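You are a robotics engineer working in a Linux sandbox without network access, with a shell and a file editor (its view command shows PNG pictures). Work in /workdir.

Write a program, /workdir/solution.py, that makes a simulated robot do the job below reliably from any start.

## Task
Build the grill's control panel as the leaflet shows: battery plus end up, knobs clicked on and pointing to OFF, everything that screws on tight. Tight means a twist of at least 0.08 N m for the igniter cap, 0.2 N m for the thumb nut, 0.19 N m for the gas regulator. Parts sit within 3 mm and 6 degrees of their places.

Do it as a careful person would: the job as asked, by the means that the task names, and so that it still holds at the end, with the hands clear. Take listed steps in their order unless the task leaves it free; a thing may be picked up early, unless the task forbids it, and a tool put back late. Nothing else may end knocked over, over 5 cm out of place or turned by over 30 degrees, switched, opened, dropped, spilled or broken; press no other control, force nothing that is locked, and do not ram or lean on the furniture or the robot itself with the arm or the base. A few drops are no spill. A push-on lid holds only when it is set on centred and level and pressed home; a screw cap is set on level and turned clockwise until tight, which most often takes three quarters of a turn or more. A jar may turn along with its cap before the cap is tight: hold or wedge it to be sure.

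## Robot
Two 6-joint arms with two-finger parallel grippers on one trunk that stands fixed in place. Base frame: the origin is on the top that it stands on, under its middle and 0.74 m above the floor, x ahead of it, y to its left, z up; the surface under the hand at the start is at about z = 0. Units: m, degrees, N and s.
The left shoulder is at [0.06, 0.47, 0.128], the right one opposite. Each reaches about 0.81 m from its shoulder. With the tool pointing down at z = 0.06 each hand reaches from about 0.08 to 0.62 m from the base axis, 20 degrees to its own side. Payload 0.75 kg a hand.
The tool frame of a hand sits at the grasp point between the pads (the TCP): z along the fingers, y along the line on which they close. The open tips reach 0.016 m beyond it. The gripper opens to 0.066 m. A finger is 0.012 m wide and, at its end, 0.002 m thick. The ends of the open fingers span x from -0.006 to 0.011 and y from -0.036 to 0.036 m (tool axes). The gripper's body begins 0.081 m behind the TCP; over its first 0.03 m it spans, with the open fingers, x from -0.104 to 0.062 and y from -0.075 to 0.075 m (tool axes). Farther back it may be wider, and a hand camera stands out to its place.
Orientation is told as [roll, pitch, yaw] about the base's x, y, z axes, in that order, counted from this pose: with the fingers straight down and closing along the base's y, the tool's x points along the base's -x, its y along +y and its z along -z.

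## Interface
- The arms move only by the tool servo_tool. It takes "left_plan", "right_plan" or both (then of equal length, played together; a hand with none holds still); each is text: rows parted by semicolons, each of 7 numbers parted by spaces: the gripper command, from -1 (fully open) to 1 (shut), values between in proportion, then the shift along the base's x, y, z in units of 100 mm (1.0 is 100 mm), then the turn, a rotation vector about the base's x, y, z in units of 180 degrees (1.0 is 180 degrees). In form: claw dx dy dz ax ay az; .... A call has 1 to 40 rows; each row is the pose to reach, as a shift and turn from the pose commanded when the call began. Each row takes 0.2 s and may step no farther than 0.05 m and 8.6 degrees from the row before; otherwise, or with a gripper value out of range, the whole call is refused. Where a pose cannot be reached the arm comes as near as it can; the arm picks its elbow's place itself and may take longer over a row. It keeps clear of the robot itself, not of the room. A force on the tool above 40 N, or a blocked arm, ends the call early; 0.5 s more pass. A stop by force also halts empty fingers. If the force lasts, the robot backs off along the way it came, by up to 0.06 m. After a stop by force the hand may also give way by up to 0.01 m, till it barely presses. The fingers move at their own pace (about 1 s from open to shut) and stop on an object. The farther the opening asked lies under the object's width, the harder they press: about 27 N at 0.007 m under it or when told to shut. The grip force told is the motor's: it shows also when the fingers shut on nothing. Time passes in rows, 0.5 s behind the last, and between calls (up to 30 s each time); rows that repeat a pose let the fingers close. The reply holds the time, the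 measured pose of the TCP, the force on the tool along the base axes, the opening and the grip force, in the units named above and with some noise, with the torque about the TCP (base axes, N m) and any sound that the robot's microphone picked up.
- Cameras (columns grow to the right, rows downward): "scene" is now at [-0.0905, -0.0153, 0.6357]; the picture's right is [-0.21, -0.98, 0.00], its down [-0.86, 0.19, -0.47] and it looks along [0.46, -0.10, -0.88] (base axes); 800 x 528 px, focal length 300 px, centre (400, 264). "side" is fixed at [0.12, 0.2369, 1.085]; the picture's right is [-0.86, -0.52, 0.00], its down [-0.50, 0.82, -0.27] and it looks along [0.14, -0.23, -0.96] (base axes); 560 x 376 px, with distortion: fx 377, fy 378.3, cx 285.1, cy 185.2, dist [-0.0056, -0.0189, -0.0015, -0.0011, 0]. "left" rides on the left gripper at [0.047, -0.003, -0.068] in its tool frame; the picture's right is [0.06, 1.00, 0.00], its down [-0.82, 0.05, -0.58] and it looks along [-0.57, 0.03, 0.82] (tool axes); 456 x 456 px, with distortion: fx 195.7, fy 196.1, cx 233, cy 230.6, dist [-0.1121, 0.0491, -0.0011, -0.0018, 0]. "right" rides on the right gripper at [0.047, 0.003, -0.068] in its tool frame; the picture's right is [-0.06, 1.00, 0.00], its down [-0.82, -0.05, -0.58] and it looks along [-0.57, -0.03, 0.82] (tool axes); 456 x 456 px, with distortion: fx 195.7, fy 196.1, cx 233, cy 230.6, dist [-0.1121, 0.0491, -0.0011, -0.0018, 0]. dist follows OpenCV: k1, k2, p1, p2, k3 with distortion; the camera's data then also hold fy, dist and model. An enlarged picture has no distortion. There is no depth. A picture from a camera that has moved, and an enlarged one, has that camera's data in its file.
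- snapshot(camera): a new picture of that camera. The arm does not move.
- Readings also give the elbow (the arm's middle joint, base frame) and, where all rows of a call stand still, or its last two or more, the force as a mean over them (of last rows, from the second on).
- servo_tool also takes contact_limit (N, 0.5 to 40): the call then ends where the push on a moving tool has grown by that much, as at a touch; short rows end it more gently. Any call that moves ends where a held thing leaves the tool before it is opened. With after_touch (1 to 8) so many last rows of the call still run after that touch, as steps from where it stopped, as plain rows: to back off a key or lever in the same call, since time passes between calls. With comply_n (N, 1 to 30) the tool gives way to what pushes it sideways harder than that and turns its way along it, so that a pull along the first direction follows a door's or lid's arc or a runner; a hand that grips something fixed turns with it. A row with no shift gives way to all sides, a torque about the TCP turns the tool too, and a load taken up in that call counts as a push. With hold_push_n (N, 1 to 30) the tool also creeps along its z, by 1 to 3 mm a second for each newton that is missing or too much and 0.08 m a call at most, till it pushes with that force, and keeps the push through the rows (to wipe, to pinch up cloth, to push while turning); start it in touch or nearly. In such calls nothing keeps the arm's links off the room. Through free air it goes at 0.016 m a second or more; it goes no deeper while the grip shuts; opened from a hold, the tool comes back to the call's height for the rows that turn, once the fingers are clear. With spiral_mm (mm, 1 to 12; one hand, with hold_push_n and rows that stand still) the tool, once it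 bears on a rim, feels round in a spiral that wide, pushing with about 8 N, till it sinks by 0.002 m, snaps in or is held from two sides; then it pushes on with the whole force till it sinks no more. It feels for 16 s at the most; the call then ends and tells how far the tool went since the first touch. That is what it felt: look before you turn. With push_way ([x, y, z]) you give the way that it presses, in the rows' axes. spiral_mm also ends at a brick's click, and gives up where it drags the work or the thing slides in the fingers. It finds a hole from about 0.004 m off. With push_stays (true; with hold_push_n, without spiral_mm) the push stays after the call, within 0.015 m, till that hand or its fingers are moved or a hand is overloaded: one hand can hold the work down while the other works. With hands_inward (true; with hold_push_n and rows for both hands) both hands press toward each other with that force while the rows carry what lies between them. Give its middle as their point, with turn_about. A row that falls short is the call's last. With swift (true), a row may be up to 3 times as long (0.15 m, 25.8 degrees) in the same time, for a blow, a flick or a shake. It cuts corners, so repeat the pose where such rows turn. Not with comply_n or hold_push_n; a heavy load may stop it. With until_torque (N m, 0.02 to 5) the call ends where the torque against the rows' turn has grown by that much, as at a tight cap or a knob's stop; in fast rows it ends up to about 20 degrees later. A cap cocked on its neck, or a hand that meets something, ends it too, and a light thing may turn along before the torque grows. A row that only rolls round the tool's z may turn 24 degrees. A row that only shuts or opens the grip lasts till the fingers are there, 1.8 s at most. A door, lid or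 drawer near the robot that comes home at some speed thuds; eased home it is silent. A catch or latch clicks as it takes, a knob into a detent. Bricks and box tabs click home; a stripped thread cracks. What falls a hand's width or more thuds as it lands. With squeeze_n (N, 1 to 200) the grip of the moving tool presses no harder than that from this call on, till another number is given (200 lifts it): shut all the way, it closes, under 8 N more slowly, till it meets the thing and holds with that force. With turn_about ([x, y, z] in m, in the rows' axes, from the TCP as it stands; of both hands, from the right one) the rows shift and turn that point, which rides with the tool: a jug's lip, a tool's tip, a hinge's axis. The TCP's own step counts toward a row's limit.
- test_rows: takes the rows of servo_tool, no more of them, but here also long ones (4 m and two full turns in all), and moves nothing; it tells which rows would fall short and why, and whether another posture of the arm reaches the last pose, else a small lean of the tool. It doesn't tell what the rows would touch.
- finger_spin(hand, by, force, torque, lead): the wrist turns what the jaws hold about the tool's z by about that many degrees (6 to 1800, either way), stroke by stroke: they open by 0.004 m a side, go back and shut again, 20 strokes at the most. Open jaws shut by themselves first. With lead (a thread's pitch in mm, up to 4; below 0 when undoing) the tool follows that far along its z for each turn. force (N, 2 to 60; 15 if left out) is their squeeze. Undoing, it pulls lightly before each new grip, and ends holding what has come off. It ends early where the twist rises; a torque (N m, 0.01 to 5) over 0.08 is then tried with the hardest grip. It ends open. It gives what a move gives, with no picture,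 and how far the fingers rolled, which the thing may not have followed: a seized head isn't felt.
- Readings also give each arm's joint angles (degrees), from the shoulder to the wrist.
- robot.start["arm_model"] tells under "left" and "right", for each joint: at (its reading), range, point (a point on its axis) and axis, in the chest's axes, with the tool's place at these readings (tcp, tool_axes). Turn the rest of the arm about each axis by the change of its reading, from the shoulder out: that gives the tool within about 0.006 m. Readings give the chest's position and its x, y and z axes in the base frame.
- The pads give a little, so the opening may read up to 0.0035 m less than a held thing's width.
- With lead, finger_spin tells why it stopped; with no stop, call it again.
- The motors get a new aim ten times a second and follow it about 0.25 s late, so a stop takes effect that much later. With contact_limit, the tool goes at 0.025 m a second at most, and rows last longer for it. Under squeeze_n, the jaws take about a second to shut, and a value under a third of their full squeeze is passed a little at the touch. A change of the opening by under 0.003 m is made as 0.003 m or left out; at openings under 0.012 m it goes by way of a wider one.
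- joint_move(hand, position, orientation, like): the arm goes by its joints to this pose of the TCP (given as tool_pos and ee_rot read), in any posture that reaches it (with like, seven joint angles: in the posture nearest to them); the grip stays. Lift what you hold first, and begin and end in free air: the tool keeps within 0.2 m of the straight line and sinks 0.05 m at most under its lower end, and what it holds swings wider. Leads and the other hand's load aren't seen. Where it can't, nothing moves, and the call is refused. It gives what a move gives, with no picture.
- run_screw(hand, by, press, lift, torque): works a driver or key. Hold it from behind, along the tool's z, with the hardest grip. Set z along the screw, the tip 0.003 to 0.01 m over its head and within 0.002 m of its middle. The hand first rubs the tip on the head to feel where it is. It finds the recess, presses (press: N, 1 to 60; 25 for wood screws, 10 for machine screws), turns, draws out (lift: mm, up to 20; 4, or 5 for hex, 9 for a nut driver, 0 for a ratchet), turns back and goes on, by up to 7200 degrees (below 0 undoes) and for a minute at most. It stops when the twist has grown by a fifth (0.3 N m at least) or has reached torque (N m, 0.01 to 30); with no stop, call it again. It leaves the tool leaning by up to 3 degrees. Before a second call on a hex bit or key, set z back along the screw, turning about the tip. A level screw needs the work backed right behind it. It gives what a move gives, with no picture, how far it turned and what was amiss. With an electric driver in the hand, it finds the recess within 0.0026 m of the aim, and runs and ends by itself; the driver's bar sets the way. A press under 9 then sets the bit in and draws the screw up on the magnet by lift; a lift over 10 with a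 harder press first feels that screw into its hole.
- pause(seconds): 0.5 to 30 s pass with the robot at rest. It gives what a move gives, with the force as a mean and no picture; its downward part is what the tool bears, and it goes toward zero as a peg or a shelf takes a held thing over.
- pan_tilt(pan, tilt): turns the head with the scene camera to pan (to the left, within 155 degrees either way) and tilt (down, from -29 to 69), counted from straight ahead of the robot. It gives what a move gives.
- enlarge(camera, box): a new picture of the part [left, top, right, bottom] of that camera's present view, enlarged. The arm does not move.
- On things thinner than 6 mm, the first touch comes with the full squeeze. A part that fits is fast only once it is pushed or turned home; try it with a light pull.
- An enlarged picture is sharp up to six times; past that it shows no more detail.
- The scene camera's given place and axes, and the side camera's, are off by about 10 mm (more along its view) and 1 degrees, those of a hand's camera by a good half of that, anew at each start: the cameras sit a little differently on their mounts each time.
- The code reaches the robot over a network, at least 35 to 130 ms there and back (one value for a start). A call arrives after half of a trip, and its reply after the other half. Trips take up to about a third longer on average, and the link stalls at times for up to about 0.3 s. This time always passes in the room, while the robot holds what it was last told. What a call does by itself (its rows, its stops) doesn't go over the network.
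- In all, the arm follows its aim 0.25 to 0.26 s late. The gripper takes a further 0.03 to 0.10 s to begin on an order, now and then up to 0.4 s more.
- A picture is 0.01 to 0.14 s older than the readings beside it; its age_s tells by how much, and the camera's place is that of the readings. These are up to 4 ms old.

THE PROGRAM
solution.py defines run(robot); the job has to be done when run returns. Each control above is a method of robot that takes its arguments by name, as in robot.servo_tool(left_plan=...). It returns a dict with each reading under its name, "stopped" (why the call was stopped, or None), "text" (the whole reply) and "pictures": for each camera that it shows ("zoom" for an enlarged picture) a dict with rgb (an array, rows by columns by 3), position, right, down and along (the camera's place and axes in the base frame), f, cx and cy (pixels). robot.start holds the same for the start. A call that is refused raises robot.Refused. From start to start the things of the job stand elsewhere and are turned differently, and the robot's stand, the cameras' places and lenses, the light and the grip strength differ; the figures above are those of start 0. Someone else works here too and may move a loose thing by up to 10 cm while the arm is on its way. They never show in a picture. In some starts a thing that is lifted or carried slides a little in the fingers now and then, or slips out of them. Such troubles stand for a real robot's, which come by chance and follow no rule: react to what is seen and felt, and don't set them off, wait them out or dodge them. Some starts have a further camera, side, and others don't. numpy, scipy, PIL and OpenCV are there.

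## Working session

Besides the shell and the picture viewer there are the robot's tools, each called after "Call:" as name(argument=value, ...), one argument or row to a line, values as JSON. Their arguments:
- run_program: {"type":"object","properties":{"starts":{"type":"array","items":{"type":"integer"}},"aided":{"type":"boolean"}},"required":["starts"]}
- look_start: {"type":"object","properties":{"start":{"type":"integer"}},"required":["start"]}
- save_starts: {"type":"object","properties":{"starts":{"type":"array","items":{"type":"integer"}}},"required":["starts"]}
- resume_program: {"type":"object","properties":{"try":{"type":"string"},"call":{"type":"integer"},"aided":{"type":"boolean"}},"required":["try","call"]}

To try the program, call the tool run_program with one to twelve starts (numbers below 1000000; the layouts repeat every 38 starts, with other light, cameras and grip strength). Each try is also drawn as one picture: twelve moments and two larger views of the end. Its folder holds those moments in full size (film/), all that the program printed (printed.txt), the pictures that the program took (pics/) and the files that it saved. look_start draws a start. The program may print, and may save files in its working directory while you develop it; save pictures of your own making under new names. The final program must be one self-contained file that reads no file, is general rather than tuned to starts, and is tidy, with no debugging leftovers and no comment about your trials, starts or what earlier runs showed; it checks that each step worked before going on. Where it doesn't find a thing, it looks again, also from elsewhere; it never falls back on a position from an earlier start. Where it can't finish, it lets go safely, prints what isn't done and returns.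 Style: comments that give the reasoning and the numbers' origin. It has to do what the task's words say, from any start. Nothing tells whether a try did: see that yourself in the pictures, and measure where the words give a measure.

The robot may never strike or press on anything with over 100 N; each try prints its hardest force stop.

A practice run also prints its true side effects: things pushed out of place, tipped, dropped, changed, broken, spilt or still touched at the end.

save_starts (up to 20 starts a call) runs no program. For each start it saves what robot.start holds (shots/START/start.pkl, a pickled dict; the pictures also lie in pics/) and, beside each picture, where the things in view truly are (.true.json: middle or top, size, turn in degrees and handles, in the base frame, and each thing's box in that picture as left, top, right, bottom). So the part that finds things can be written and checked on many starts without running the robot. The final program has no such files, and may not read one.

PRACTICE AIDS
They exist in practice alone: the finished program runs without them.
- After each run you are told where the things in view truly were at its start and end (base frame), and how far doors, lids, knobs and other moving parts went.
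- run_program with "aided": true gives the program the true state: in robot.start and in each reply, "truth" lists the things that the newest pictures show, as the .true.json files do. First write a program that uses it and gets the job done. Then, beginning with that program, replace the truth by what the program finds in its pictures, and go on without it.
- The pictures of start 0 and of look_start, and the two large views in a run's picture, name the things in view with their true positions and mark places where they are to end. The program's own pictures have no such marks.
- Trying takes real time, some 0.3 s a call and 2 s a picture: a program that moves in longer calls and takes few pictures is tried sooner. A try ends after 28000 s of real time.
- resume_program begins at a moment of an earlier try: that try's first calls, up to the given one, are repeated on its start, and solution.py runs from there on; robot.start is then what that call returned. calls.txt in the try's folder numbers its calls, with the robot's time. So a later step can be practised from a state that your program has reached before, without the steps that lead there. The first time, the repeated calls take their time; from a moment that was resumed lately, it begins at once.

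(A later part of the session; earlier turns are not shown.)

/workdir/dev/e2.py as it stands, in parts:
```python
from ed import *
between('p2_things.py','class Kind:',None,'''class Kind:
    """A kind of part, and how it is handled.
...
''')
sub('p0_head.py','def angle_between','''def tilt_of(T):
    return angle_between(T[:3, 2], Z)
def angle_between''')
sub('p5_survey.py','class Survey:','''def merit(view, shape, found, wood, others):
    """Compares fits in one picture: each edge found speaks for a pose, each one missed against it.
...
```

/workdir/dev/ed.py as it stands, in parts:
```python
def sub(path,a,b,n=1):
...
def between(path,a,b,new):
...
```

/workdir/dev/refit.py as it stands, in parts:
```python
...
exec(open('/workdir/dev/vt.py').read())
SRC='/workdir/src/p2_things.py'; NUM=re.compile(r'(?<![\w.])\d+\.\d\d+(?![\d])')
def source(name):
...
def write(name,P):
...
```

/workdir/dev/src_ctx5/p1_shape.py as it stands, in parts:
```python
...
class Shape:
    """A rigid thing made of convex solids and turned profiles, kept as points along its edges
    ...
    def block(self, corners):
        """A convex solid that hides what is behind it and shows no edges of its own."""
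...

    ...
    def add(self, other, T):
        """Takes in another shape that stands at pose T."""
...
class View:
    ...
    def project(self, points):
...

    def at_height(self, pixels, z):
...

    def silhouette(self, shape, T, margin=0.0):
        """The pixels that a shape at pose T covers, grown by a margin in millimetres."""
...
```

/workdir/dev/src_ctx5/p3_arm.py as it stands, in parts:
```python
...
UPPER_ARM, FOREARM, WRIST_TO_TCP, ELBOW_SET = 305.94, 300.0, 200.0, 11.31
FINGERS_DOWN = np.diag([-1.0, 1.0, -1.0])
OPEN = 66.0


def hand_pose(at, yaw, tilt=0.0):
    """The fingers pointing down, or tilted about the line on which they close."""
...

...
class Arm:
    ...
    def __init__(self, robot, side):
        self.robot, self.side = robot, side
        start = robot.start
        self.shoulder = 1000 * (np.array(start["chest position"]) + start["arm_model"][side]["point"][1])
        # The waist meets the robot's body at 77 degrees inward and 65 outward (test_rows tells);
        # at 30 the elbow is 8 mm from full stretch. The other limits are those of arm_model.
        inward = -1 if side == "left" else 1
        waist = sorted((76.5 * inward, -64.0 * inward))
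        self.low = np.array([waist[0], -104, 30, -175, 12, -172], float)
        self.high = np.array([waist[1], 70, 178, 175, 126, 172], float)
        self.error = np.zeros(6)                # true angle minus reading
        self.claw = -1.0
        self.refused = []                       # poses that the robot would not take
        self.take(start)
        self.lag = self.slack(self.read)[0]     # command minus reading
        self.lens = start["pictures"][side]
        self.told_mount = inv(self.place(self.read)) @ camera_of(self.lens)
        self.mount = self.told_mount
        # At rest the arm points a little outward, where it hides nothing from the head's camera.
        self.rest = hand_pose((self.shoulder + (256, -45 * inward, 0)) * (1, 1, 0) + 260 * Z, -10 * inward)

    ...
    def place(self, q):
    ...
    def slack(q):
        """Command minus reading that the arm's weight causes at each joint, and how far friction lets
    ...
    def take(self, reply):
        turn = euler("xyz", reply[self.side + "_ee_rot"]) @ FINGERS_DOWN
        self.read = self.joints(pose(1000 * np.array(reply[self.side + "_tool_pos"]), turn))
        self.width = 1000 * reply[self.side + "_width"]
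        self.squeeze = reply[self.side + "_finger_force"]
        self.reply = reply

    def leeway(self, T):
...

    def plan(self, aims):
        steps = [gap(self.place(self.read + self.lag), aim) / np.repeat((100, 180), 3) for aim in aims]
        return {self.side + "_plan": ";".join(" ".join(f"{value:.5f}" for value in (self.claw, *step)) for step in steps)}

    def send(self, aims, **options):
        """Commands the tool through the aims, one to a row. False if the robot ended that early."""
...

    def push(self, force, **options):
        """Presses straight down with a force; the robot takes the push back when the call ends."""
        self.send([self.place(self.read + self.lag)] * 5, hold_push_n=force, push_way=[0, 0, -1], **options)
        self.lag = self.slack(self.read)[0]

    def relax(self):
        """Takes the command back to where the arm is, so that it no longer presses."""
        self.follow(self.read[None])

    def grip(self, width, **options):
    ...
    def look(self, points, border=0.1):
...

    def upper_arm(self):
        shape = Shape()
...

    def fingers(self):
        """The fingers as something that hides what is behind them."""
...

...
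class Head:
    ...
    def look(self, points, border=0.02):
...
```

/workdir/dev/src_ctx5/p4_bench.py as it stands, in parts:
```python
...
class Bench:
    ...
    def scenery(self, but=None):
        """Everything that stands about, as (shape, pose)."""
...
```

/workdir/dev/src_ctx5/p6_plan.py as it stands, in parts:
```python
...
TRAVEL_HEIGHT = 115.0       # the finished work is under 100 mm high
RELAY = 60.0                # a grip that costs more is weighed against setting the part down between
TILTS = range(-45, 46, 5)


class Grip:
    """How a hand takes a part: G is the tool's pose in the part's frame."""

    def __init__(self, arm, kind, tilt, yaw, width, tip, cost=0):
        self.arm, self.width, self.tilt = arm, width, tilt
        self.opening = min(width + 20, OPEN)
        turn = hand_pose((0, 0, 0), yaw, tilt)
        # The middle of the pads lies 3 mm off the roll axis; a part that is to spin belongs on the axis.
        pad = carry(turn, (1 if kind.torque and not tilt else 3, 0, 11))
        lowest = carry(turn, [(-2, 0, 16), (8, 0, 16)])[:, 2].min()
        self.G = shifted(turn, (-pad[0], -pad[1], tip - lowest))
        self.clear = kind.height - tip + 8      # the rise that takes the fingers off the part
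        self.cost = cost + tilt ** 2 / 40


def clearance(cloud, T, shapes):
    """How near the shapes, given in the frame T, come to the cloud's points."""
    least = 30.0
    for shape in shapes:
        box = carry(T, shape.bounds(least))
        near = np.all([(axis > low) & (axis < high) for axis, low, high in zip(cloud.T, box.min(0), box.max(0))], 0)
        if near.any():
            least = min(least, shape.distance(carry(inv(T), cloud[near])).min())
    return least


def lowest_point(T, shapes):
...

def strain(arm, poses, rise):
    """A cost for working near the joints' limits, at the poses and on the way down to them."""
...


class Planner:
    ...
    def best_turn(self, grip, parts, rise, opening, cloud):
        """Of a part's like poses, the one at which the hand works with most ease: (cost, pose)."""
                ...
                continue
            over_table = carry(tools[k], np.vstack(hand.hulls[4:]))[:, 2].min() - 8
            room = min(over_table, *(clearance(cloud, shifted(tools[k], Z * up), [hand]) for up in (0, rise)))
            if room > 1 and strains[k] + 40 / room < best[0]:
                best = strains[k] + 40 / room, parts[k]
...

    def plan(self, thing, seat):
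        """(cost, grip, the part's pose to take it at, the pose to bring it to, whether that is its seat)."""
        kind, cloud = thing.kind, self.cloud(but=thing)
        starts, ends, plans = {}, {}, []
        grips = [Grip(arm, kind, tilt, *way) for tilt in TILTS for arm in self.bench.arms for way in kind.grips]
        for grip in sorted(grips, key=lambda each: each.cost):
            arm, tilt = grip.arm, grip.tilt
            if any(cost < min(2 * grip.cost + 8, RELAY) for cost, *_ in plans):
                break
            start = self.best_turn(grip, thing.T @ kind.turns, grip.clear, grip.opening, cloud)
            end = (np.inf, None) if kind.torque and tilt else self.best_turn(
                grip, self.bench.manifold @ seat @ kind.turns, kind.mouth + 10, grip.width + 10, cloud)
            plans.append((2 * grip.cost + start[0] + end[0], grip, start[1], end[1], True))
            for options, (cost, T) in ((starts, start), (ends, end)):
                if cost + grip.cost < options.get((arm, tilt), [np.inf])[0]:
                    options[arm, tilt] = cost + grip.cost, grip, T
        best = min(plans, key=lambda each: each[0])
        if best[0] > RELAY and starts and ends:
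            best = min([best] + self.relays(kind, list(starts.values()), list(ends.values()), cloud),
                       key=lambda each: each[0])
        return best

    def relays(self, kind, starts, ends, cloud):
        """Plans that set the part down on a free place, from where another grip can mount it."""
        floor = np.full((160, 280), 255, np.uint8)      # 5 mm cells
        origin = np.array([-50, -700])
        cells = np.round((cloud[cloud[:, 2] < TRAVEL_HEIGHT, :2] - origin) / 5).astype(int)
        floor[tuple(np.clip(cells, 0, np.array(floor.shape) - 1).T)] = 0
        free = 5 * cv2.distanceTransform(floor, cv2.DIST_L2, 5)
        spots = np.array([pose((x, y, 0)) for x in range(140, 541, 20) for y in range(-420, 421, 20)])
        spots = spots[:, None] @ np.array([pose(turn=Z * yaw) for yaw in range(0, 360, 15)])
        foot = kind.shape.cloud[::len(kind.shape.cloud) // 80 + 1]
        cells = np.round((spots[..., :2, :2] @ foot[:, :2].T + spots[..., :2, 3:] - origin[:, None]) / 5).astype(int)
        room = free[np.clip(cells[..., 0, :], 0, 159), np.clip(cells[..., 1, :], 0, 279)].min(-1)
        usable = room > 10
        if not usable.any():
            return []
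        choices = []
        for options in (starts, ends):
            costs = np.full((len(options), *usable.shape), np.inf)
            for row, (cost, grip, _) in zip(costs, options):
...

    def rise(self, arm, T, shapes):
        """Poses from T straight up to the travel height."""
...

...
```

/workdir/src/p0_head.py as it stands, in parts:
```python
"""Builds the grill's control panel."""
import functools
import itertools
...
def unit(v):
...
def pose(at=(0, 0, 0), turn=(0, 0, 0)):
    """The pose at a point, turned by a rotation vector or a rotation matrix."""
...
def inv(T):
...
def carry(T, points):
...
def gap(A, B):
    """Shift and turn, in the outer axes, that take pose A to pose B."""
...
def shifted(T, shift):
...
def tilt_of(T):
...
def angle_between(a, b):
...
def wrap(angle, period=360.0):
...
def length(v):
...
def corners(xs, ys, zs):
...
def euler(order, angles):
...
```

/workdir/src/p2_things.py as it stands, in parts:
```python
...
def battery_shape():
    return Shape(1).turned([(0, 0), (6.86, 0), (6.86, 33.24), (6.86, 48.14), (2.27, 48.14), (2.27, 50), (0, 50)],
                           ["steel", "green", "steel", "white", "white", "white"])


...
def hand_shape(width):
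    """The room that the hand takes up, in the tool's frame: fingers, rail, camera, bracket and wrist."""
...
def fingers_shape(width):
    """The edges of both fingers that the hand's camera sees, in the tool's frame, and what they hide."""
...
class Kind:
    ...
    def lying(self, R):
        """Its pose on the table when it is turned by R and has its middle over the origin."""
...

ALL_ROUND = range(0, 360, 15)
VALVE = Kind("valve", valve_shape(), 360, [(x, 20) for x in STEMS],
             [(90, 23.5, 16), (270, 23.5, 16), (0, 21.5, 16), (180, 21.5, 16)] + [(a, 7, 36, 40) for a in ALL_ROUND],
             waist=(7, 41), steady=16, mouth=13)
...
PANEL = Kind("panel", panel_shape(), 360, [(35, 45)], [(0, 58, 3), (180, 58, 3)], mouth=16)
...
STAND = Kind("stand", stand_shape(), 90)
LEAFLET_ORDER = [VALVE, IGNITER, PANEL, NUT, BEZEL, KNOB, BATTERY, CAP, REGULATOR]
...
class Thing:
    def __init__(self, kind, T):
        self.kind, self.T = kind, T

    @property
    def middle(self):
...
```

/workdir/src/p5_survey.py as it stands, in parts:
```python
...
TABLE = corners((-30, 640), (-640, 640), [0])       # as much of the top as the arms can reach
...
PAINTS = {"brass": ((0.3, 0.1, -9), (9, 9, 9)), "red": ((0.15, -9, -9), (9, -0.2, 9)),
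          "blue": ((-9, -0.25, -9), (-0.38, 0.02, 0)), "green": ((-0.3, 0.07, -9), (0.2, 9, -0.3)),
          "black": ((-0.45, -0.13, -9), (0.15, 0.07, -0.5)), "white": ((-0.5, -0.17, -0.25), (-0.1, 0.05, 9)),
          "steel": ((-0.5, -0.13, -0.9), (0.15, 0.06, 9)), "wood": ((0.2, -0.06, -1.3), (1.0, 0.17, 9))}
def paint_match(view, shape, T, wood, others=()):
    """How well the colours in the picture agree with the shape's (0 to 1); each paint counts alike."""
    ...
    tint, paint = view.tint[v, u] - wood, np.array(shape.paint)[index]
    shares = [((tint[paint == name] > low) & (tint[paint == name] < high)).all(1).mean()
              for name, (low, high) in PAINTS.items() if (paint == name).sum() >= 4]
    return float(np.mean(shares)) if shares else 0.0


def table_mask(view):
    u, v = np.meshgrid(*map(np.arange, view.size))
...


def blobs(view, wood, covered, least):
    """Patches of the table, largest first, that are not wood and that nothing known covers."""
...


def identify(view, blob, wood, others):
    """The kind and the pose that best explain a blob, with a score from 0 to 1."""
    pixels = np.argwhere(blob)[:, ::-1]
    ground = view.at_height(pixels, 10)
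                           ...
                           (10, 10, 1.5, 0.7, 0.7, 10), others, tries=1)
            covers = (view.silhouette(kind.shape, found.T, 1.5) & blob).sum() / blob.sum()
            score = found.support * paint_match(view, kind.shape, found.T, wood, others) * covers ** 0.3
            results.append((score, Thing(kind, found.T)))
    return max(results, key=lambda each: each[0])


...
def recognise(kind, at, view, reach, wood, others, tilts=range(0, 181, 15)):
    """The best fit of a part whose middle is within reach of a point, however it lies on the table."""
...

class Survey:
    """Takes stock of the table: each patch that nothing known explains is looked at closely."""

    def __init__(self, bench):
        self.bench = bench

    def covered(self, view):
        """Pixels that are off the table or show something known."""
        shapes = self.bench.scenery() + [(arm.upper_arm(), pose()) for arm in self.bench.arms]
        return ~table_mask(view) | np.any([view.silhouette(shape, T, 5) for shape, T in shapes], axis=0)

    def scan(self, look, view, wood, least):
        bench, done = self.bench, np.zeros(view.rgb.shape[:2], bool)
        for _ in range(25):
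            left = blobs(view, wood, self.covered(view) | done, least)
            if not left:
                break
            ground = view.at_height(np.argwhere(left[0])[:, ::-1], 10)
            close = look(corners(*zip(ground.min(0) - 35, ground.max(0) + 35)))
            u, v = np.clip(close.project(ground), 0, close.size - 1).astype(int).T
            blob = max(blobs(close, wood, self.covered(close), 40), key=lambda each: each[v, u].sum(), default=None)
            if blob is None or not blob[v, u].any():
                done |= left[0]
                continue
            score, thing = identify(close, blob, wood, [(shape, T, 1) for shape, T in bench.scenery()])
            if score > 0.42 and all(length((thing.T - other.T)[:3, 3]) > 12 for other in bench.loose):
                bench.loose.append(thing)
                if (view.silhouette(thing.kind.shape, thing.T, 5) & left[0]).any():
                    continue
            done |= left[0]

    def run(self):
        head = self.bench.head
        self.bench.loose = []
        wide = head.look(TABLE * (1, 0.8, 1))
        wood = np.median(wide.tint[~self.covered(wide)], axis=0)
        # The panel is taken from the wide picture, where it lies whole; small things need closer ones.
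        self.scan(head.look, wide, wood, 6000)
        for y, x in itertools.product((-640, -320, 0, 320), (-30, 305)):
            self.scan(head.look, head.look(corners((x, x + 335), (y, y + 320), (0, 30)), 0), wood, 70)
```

View /workdir/dev/v.png

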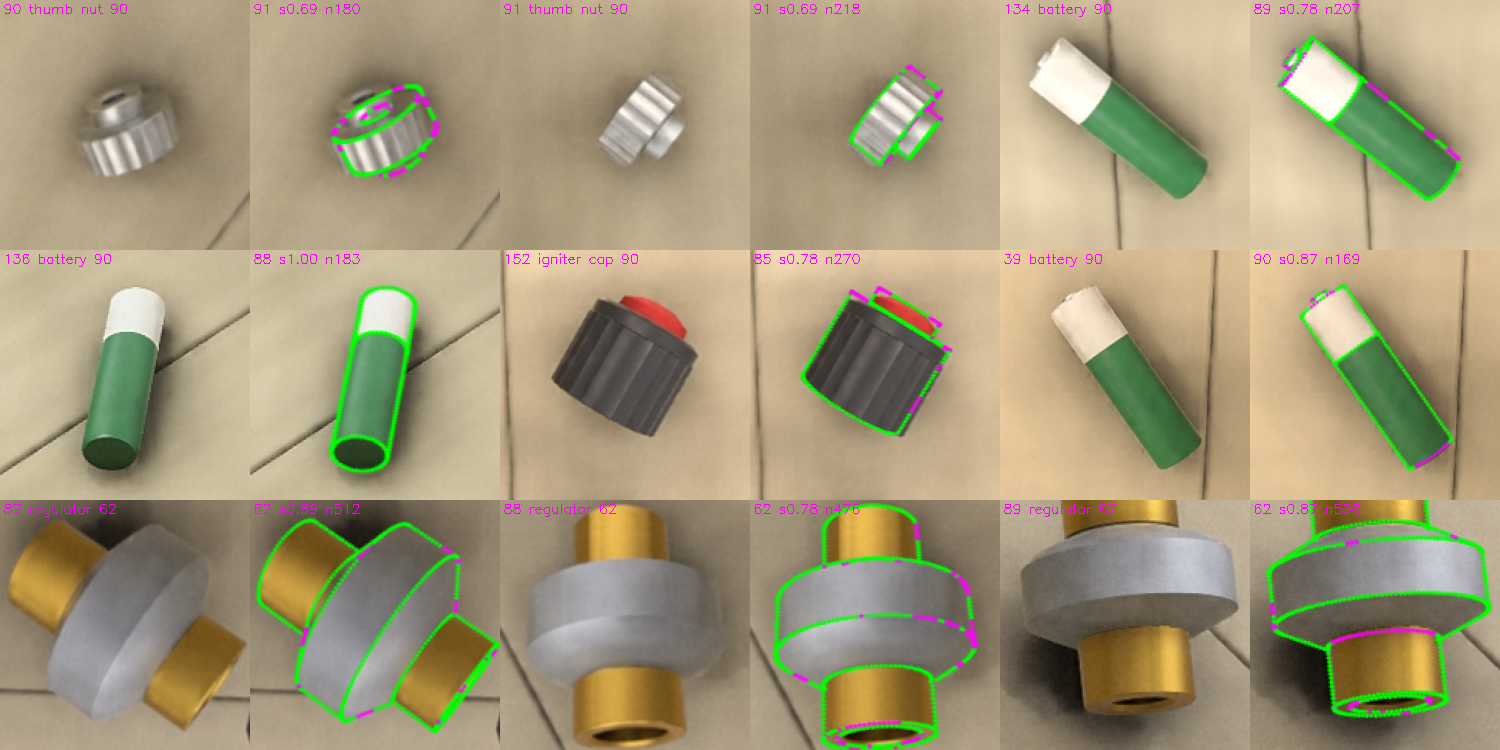

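```bash
cd /workdir/dev; grep -n "def regulator_shape" -A5 ../src/p2_things.py; cat > e3.py <<'E'
from ed import *
import re
sub('p2_things.py','["steel", "green", "steel", "white", "white", "white"]','["green"] * 2 + ["white"] * 4')
s=open('/workdir/src/p2_things.py').read(); s=re.sub(r'\[\(7\.50, 1\.50\), \(8\.50, 0\)','[(6.50, 1.50), (7.20, 0)',s); open('/workdir/src/p2_things.py','w').write(s)
sub('p5_survey.py','"green": ((-0.3, 0.07, -9), (0.2, 9, -0.3))','"green": ((-0.6, 0.07, -9), (0.2, 9, -0.2))')
sub('p2_things.py','''

ALL_ROUND''','''
    def misfit(self, A, B):
        """The angle between two poses of it, leaving out the turns after which it looks the same."""
        if not self.period:
            return angle_between(A[:3, 2], B[:3, 2])
        return min(length(gap(A @ turn, B)[3:]) for turn in self.turns)


ALL_ROUND''')
sub('p2_things.py','''        self.kind, self.T = kind, T
''','''        self.kind, self.T = kind, T
        self.sure = False       # whether a hand's camera has confirmed which way it lies
''')
between('p3_arm.py','    def upper_arm(self):','    def fingers(self):','''    def body(self):
        """The room that the whole arm takes up, in the base frame."""
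        shape = Shape().add(hand_shape(round(self.width)), self.tool).add(fingers_shape(round(self.width)), self.tool)
        elbow = self.shoulder + UPPER_ARM * euler("ZY", (self.read[0], self.read[1]))[:, 2]
        for ends in ((self.shoulder, elbow), (elbow, carry(self.tool, Z * -WRIST_TO_TCP))):
            shape.block(np.vstack([end + corners(*[(-28, 28)] * 3) for end in ends]))
        return shape

''')
sub('p3_arm.py','''        self.reply = reply
''','''        self.clicked |= "snap" in str(reply.get("heard"))
        self.reply = reply
''')
sub('p3_arm.py','''        self.take(start)
''','''        self.clicked = False                    # whether a click was heard since this was last reset
        self.take(start)
''')
between('p3_arm.py','    def push(self','    def relax(self','''    def push(self, force, **options):
        """Presses straight down with a force; the robot takes the push back when the call ends.
        The soft joints would let the hand slide outward, so the command leans against that."""
        levers = np.array([gap(self.tool, self.place(self.read + self.error + step))[:3] for step in np.eye(6)])
        way = unit(levers.T @ (GIVE * (levers @ -Z)))
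        self.send([self.place(self.read + self.lag)] * 5, hold_push_n=force, push_way=way.round(3).tolist(), **options)
        self.lag = self.slack(self.read)[0]

''')
sub('p3_arm.py','OPEN = 66.0\n','OPEN = 66.0\nGIVE = np.array([0, 0.29, 0.215, 0, 0.26, 0])       # how the joints yield to a load, measured, in proportion\n')

between('p5_survey.py','def blobs(','    scale =','''def blobs(view, wood, covered, least, keen):
    """Patches of the table, largest first, that are not wood and that nothing known covers."""
    tint = (view.tint - wood) * keen
    odd = ((np.abs(tint[..., 0]) > 0.15) | (np.abs(tint[..., 1]) > 0.09) | (tint[..., 2] < -0.85)) & ~covered
''')
between('p5_survey.py','def identify(','    pixels =','''def likeness(view, blob, shape, found, wood, others):
    """How well a fit explains a blob, from 0 to 1: by its edges, its colours and its extent."""
    covers = (view.silhouette(shape, found.T, 1.5) & blob).sum() / blob.sum()
    return found.support * paint_match(view, shape, found.T, wood, others) * covers ** 0.3


def identify(view, blob, wood, others):
    """The upright thing that best explains a blob, with its likeness."""
''')
between('p5_survey.py','            covers = (view.silhouette(kind.shape','    return max(results','''            results.append((likeness(view, blob, kind.shape, found, wood, others), Thing(kind, found.T)))
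''')
sub('p5_survey.py','''def table_mask(view):''','''def in_paint(tint, name):
    low, high = PAINTS[name]
    return ((tint > low) & (tint < high)).all(-1)


def table_mask(view):''')
sub('p5_survey.py','''    shares = [((tint[paint == name] > low) & (tint[paint == name] < high)).all(1).mean()
              for name, (low, high) in PAINTS.items() if (paint == name).sum() >= 4]''','''    shares = [in_paint(tint[paint == name], name).mean() for name in PAINTS if (paint == name).sum() >= 4]''')
between('p5_survey.py','class Survey:',None,'''class Survey:
    """Takes stock of the table: each patch that nothing known explains is looked at closely."""

    def __init__(self, bench):
        self.bench = bench

    def missing(self):
        """The kinds of which fewer are known than the leaflet asks for."""
        known = [thing.kind for thing in self.bench.loose + self.bench.mounted]
        return [kind for kind in LEAFLET_ORDER if known.count(kind) < len(kind.seats)]

    def covered(self, view):
        """Pixels that are off the table or show something known."""
        shapes = self.bench.scenery() + [(arm.body(), pose()) for arm in self.bench.arms]
        return ~table_mask(view) | np.any([view.silhouette(shape, T, 5) for shape, T in shapes], axis=0)

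    def wood(self, view):
        """The table's tint in a picture."""
        bare = ~self.covered(view)
        return np.median(view.tint[bare if bare.mean() > 0.02 else ~bare], axis=0)

    def others(self, but=None):
        return [arm.fingers() for arm in self.bench.arms] + [(shape, T, 1) for shape, T in self.bench.scenery(but)]

    def admit(self, thing):
        new = all(length(thing.middle - other.middle) > 12 for other in self.bench.loose)
        self.bench.loose += [thing] * new
        return new

    def scan(self, look, view, wood, least, keen=1):
        """Takes in what stands upright in a picture; returns a close picture and a blob of each other patch."""
        done, riddles = np.zeros(view.rgb.shape[:2], bool), []
        for _ in range(25):
            left = blobs(view, wood, self.covered(view) | done, least, keen)
            if not left:
                break
            ground = view.at_height(np.argwhere(left[0])[:, ::-1], 10)
            close = look(corners(*zip(ground.min(0) - 35, ground.max(0) + 35)))
            u, v = np.clip(close.project(ground), 0, close.size - 1).astype(int).T
            found = blobs(close, wood, self.covered(close), 40, keen)
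            blob = max(found, key=lambda each: each[v, u].sum(), default=None)
            if blob is not None and blob[v, u].any():
                # Parts that stand reach a likeness of 0.65 and more, fallen ones 0.45 at most.
                score, thing = identify(close, blob, wood, self.others())
                if score < (0.42 if thing.kind is PANEL else 0.6):
                    riddles.append((close, blob))
                elif self.admit(thing) and (view.silhouette(thing.kind.shape, thing.T, 5) & left[0]).any():
                    continue
            done |= left[0]
        return riddles

    def solve(self, riddles, wood):
        """Tries the missing parts, lying any way, on the patches that have their colours."""
        answers = []
        for (view, blob), kind in itertools.product(riddles, self.missing() + [STAND]):
            painted = np.any([in_paint(view.tint - wood, name) for name in set(kind.shape.paint)], axis=0) & blob
            if kind is not PANEL and painted.sum() > 0.25 * blob.sum():
                at = view.at_height(np.argwhere(painted)[:, ::-1].mean(0), 10)
                found = recognise(kind, at, view, 20, wood, self.others(), range(0, 181 if kind.waist else 1, 15))
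                answers.append((likeness(view, blob, kind.shape, found, wood, self.others()), Thing(kind, found.T)))
        for score, thing in sorted(answers, key=lambda each: -each[0]):
            if score > 0.45 and thing.kind in self.missing() + [STAND]:
                self.admit(thing)

    def comb(self, look, views, wood):
        """Goes through pictures until they yield no more; while parts are missing, with keener eyes too."""
        for keen in (1, 1.7):
            count = -1
            while count < len(self.bench.loose) and (self.missing() or count < 0 and keen == 1):
                riddles = [riddle for view in views for riddle in self.scan(look, view, wood, 70, keen)]
                count = len(self.bench.loose)
                self.solve(riddles, wood)

    def run(self):
        """Looks over the whole table with the head's camera. Only parts that lie on the work are kept."""
        bench, head = self.bench, self.bench.head
        bench.loose = [thing for thing in bench.loose if carry(thing.T, thing.kind.skin)[:, 2].min() > 10]
        wide = head.look(TABLE * (1, 0.8, 1))
        wood = self.wood(wide)
        # The panel is taken from the wide picture, where it lies whole; small things need closer ones.
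        self.scan(head.look, wide, wood, 6000)
        tiles = itertools.product((-640, -320, 0, 320), (-30, 305))
        self.comb(head.look, [head.look(corners((x, x + 335), (y, y + 320), (0, 30)), 0) for y, x in tiles], wood)
''')

between('p6_plan.py','TILTS = ','def clearance','''TILTS = range(-45, 46, 5)
PAD, TIPS = (3, 0, 11), [(-2, 0, 16), (8, 0, 16)]       # the middle and the end of the pads, in the tool's frame

# The part is taken at pose start and brought to pose end, which is its seat if the plan is final.
Plan = collections.namedtuple("Plan", "cost grip start end final")
NO_PLAN = Plan(np.inf, None, None, None, False)


def cheapest(plans):
    return min(plans, key=lambda plan: plan.cost, default=NO_PLAN)


class Grip:
    """How a hand takes a part. G: the tool's pose in the part's frame; clear: the rise that takes the fingers off it."""

    def __init__(self, arm, G, width, clear, cost, spare=20):
        self.arm, self.G, self.width, self.clear, self.cost = arm, G, width, clear, cost
        self.opening = min(width + spare, OPEN)


def standing_grip(arm, kind, tilt, yaw, width, tip, cost=0):
    turn = hand_pose((0, 0, 0), yaw, tilt)
    # The middle of the pads lies off the roll axis; a part that is to spin belongs on the axis.
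    pad = carry(turn, (1, 0, 11) if kind.torque and not tilt else PAD)
    G = shifted(turn, (-pad[0], -pad[1], tip - carry(turn, TIPS)[:, 2].min()))
    return Grip(arm, G, width, kind.height - tip + 8, cost + tilt ** 2 / 40)


''')
sub('p0_head.py','import functools','import collections\nimport functools')
sub('p6_plan.py','''            over_table = carry(tools[k], np.vstack(hand.hulls[4:]))[:, 2].min() - 8
            room = min(over_table, *(clearance(cloud, shifted(tools[k], Z * up), [hand]) for up in (0, rise)))
''','''            room = min(over_table(tools[k], opening),
                       *(clearance(cloud, shifted(tools[k], Z * up), [hand]) for up in (0, rise)))
''')
sub('p6_plan.py','def strain(','''def over_table(T, opening):
    """The room under the hand's body, less 5 mm for the arm's faults; none if the fingers would dig in."""
    heights = [carry(T, hull)[:, 2].min() for hull in hand_shape(round(opening)).hulls]
    return min(heights[4:]) - 5 if min(heights[:4]) > -1.5 else 0


def strain(''')
between('p6_plan.py','    def plan(self','    def rise(self','''    def plan(self, thing, seat):
        """The next move for a part: to its seat if that can be done at once, else to a better place or pose."""
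        cloud, tilt = self.cloud(but=thing), tilt_of(thing.T)
        best = self.mounting(thing, seat, cloud) if tilt < 30 else NO_PLAN
        if tilt > 8 or best.grip is None:
            best = cheapest([best, self.righting(thing, cloud)])
        return best

    def mounting(self, thing, seat, cloud):
        kind, starts, ends, plans = thing.kind, {}, {}, []
        grips = [(tilt, standing_grip(arm, kind, tilt, *way))
                 for tilt in TILTS for arm in self.bench.arms for way in kind.grips]
        for tilt, grip in sorted(grips, key=lambda each: each[1].cost):
            if cheapest(plans).cost < min(2 * grip.cost + 8, RELAY):
                break
            start = self.best_turn(grip, thing.T @ kind.turns, grip.clear, grip.opening, cloud)
            end = (np.inf, None) if kind.torque and tilt else self.best_turn(
                grip, self.bench.manifold @ seat @ kind.turns, kind.mouth + 10, grip.width + 10, cloud)
            plans.append(Plan(2 * grip.cost + start[0] + end[0], grip, start[1], end[1], True))
            for options, (cost, T) in ((starts, start), (ends, end)):
                if cost + grip.cost < options.get((grip.arm, tilt), [np.inf])[0]:
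                    options[grip.arm, tilt] = cost + grip.cost, grip, T
        if cheapest(plans).cost > RELAY and starts and ends:
            plans += self.relays(kind, list(starts.values()), list(ends.values()), cloud)
        return cheapest(plan for plan in plans if np.isfinite(plan.cost))

    def free_spots(self, points, cloud):
        """Poses all over the table (spots by turns), and the room that they leave around the given points."""
        floor = np.full((160, 280), 255, np.uint8)      # 5 mm cells
        origin = np.array([-50, -700])
        cells = np.round((cloud[cloud[:, 2] < TRAVEL_HEIGHT, :2] - origin) / 5).astype(int)
        floor[tuple(np.clip(cells, 0, np.array(floor.shape) - 1).T)] = 0
        free = 5 * cv2.distanceTransform(floor, cv2.DIST_L2, 5)
        spots = np.array([pose((x, y, 0)) for x in range(140, 541, 20) for y in range(-420, 421, 20)])
        spots = spots[:, None] @ np.array([pose(turn=Z * yaw) for yaw in ALL_ROUND])
        foot = points[::len(points) // 80 + 1, :2]
        cells = np.round((spots[..., :2, :2] @ foot.T + spots[..., :2, 3:] - origin[:, None]) / 5).astype(int)
        return spots, free[np.clip(cells[..., 0, :], 0, 159), np.clip(cells[..., 1, :], 0, 279)].min(-1)

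    def relays(self, kind, starts, ends, cloud):
        """Plans that set the part down on a free place, from where another grip can mount it."""
        spots, room = self.free_spots(kind.shape.cloud, cloud)
        usable = room > 10
        if not usable.any():
            return []
        choices = []
        for options in (starts, ends):
            costs = np.full((len(options), *usable.shape), np.inf)
            for row, (cost, grip, _) in zip(costs, options):
                row[usable] = cost + grip.cost + strain(grip.arm, spots[usable] @ grip.G, grip.clear)
            choices.append(costs if kind.period else costs.min(2, keepdims=True))
        bound = choices[0].min(0) + choices[1].min(0) + 400 / np.maximum(room if kind.period else room[:, :1], 1)
        plans = []
        for spot, yaw in zip(*np.unravel_index(np.argsort(bound, axis=None)[:40], bound.shape)):
            legs = []
            for options, costs in zip((starts, ends), choices):
                cost, grip, T = options[np.argmin(costs[:, spot, yaw])]
                ease, there = self.best_turn(grip, spots[spot, yaw] @ kind.turns, grip.clear, grip.opening, cloud)
                legs.append((cost + grip.cost + ease, grip, T, there))
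            if np.isfinite(bound[spot, yaw]):
                plans.append(Plan(legs[0][0] + legs[1][0] + 400 / room[spot, yaw], *legs[0][1:], False))
        return plans

    def berth(self, kind, grip, R, cloud):
        """A free place to set a part down, turned like R but for its heading, where the hand can also
        take it again: from above if it settles on its foot, else leaning toward its top. (cost, pose)."""
        T = kind.lying(R)
        spots, room = self.free_spots(carry(T, kind.shape.cloud), cloud)
        spots, room = spots[room > 10], room[room > 10]
        lean, heading = 45 * (tilt_of(T) > kind.steady + 10), np.degrees(np.arctan2(T[1, 2], T[0, 2]))
        again = [hand_pose(Z * 25, heading, lean), hand_pose(Z * 25, heading + 180, -lean)]
        costs = np.min([strain(grip.arm, spots @ tool, 50) for tool in again], axis=0) + 1500 / room
        order = np.argsort(costs + strain(grip.arm, spots @ T @ grip.G, grip.clear))
        options = [(np.inf, None)]
        for k in order[:30]:
            ease, there = self.best_turn(grip, (spots[k] @ T)[None], grip.clear, grip.opening, cloud)
            options.append((costs[k] + ease, there))
        return min(options, key=lambda each: each[0])

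    def righting(self, thing, cloud):
        """Takes a part by its waist, the hand leaning one way, and sets it down leaning the other way.
        That turns it by up to 90 degrees: onto its foot, or from its head onto its side."""
        kind, T = thing.kind, thing.T
        if not kind.waist:
            return NO_PLAN
        width, height = kind.waist
        axis, floor = T[:3, 2], carry(T, kind.skin)[:, 2].min()
        # The fingers close along a level line that is square to the part's axis.
        heading = np.degrees(np.arctan2(axis[1], axis[0]))
        headings = ALL_ROUND if abs(axis[2]) > 0.99 else (heading, heading + 180)
        plans = []
        for heading, lean in itertools.product(headings, range(-60, 61, 3)):
            tool = hand_pose((0, 0, 0), heading, lean)
            tool = shifted(tool, carry(T, Z * height) - carry(tool, PAD))
            tool = shifted(tool, Z * max(0, floor + 1.5 - carry(tool, TIPS)[:, 2].min()))
            G, closing = inv(T) @ tool, tool[:3, 1]
            tilt = np.degrees(np.arctan2(np.cross(Z, axis) @ closing, axis[2]))
            goals = [(share * kind.steady, 25 * share ** 2) for share in (-1, -0.5, 0, 0.5, 1)]
            goals += [(goal, 100 + 2 * (abs(goal) - 90)) for goal in (-96, -90, 90, 96) if abs(tilt) > 110]
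            goals += [(tilt, 400)]      # merely carried to where it is easier to turn
            for goal, cost in goals:
                turn = wrap(goal - tilt)
                R = pose(turn=closing * turn) @ T
                if abs(lean + turn) <= 60 and min(over_table(tool, OPEN), over_table(kind.lying(R) @ G, OPEN)) > 1:
                    cost += (lean ** 2 + (lean + turn) ** 2) / 80
                    plans += [Plan(cost + extra, Grip(arm, G, width, max(kind.height, 2 * kind.radius), 0, spare), T, R, False)
                              for arm in self.bench.arms for spare, extra in ((20, 0), (9, 25))]
        taken = []
        for plan in sorted(plans, key=lambda each: each.cost):
            if plan.cost > cheapest(taken).cost + 20:
                break
            ease, _ = self.best_turn(plan.grip, T[None], plan.grip.clear, plan.grip.opening, cloud)
            room = over_table(kind.lying(plan.end) @ plan.grip.G, OPEN)
            taken.append(plan._replace(cost=plan.cost + ease + 40 / room))
        for plan in sorted(taken, key=lambda each: each.cost)[:8]:
            cost, there = self.berth(kind, plan.grip, plan.end, cloud) if np.isfinite(plan.cost) else (np.inf, None)
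            if np.isfinite(cost):
                return plan._replace(cost=plan.cost + cost + RELAY, end=there)
        return NO_PLAN

''')
E
python3 e3.py; cat t19.py
```

```text
98:def regulator_shape():
99-    return Shape(1).turned([(7.50, 1.50), (8.50, 0), (12.01, 0), (12.01, 14.80), (23.10, 20.92), (23.10, 34.06), (12.40, 41.04),
100-                            (12.40, 53.18), (9.30, 53.18), (8.61, 51.51)],
101-                           ["brass"] * 3 + ["steel"] * 3 + ["brass"] * 3)
102-
103-
exec(open('/workdir/dev/refit.py').read())
from allparts import things
NAME={'gas valve':VALVE,'knob bezel':BEZEL,'burner knob':KNOB,'thumb nut':NUT,'spark igniter':IGNITER,'igniter battery':BATTERY,'front panel':PANEL,'igniter cap':CAP,'gas regulator':REGULATOR}
def world(s):
    b=Bench(Fake(s)); th={(t['name'],round(t['centre'][0],2),round(t['centre'][1],2)):t for t in things(s)+things(s+38)}.values()
    for t in th:
        T=pose((t['centre'][0]*1000,t['centre'][1]*1000,0),Z*t['yaw'])
        if t['name']=='gas manifold': b.manifold=T
        elif t['name'] in NAME and all(length((T-o.T)[:3,3])>15 for o in b.loose): b.loose.append(Thing(NAME[t['name']],T@pose((0,-6.3,0)) if t['name']=='gas valve' else T))
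    b.leaflet=b.manifold@pose((0,max(225,max(carry(inv(b.manifold)@o.T,o.kind.shape.cloud)[:,1].max() for o in b.loose if abs(carry(inv(b.manifold),o.T[:3,3])[0])<230)+15),0))
    b.loose.append(Thing(STAND,b.manifold@pose((235,10,0))))
    return b
def sim(b):
    P=Planner(b); out=[]
    for kind in LEAFLET_ORDER:
        for seat in kind.seats:
            o=''
            for it in range(4):
                c=[t for t in b.loose if t.kind is kind]
                if not c: o='(none)'; break
                th,(cost,g,A,B,fin)=min(((t,P.plan(t,seat)) for t in c),key=lambda e:e[1][0])
                if not np.isfinite(cost): o+='FAIL'+str(c[0].T[:2,3].round()); b.loose.remove(th); break
                o+=f"{g.arm.side[0]}{g.tilt}:{cost:.0f}"+('' if fin else '>')
                try:
                    P.route(g.arm,g.arm.rest,shifted(A@g.G,Z*g.clear)); P.route(g.arm,A@g.G,shifted(B@g.G,Z*(kind.mouth+10 if fin else 10)),Shape().add(kind.shape,inv(g.G)),th)
                except Setback as e: o+='NOWAY'
                if fin: b.loose.remove(th); b.work=Shape().add(b.work,pose()).add(kind.shape,seat); break
                th.T=B
            out.append(kind.name[:3]+' '+o)
    return out
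if __name__=='__main__':
  for s in map(int,sys.argv[1:]):
    t0=time.time(); o=sim(world(s)); print(s,round(time.time()-t0),'|'.join(o),flush=True)
```

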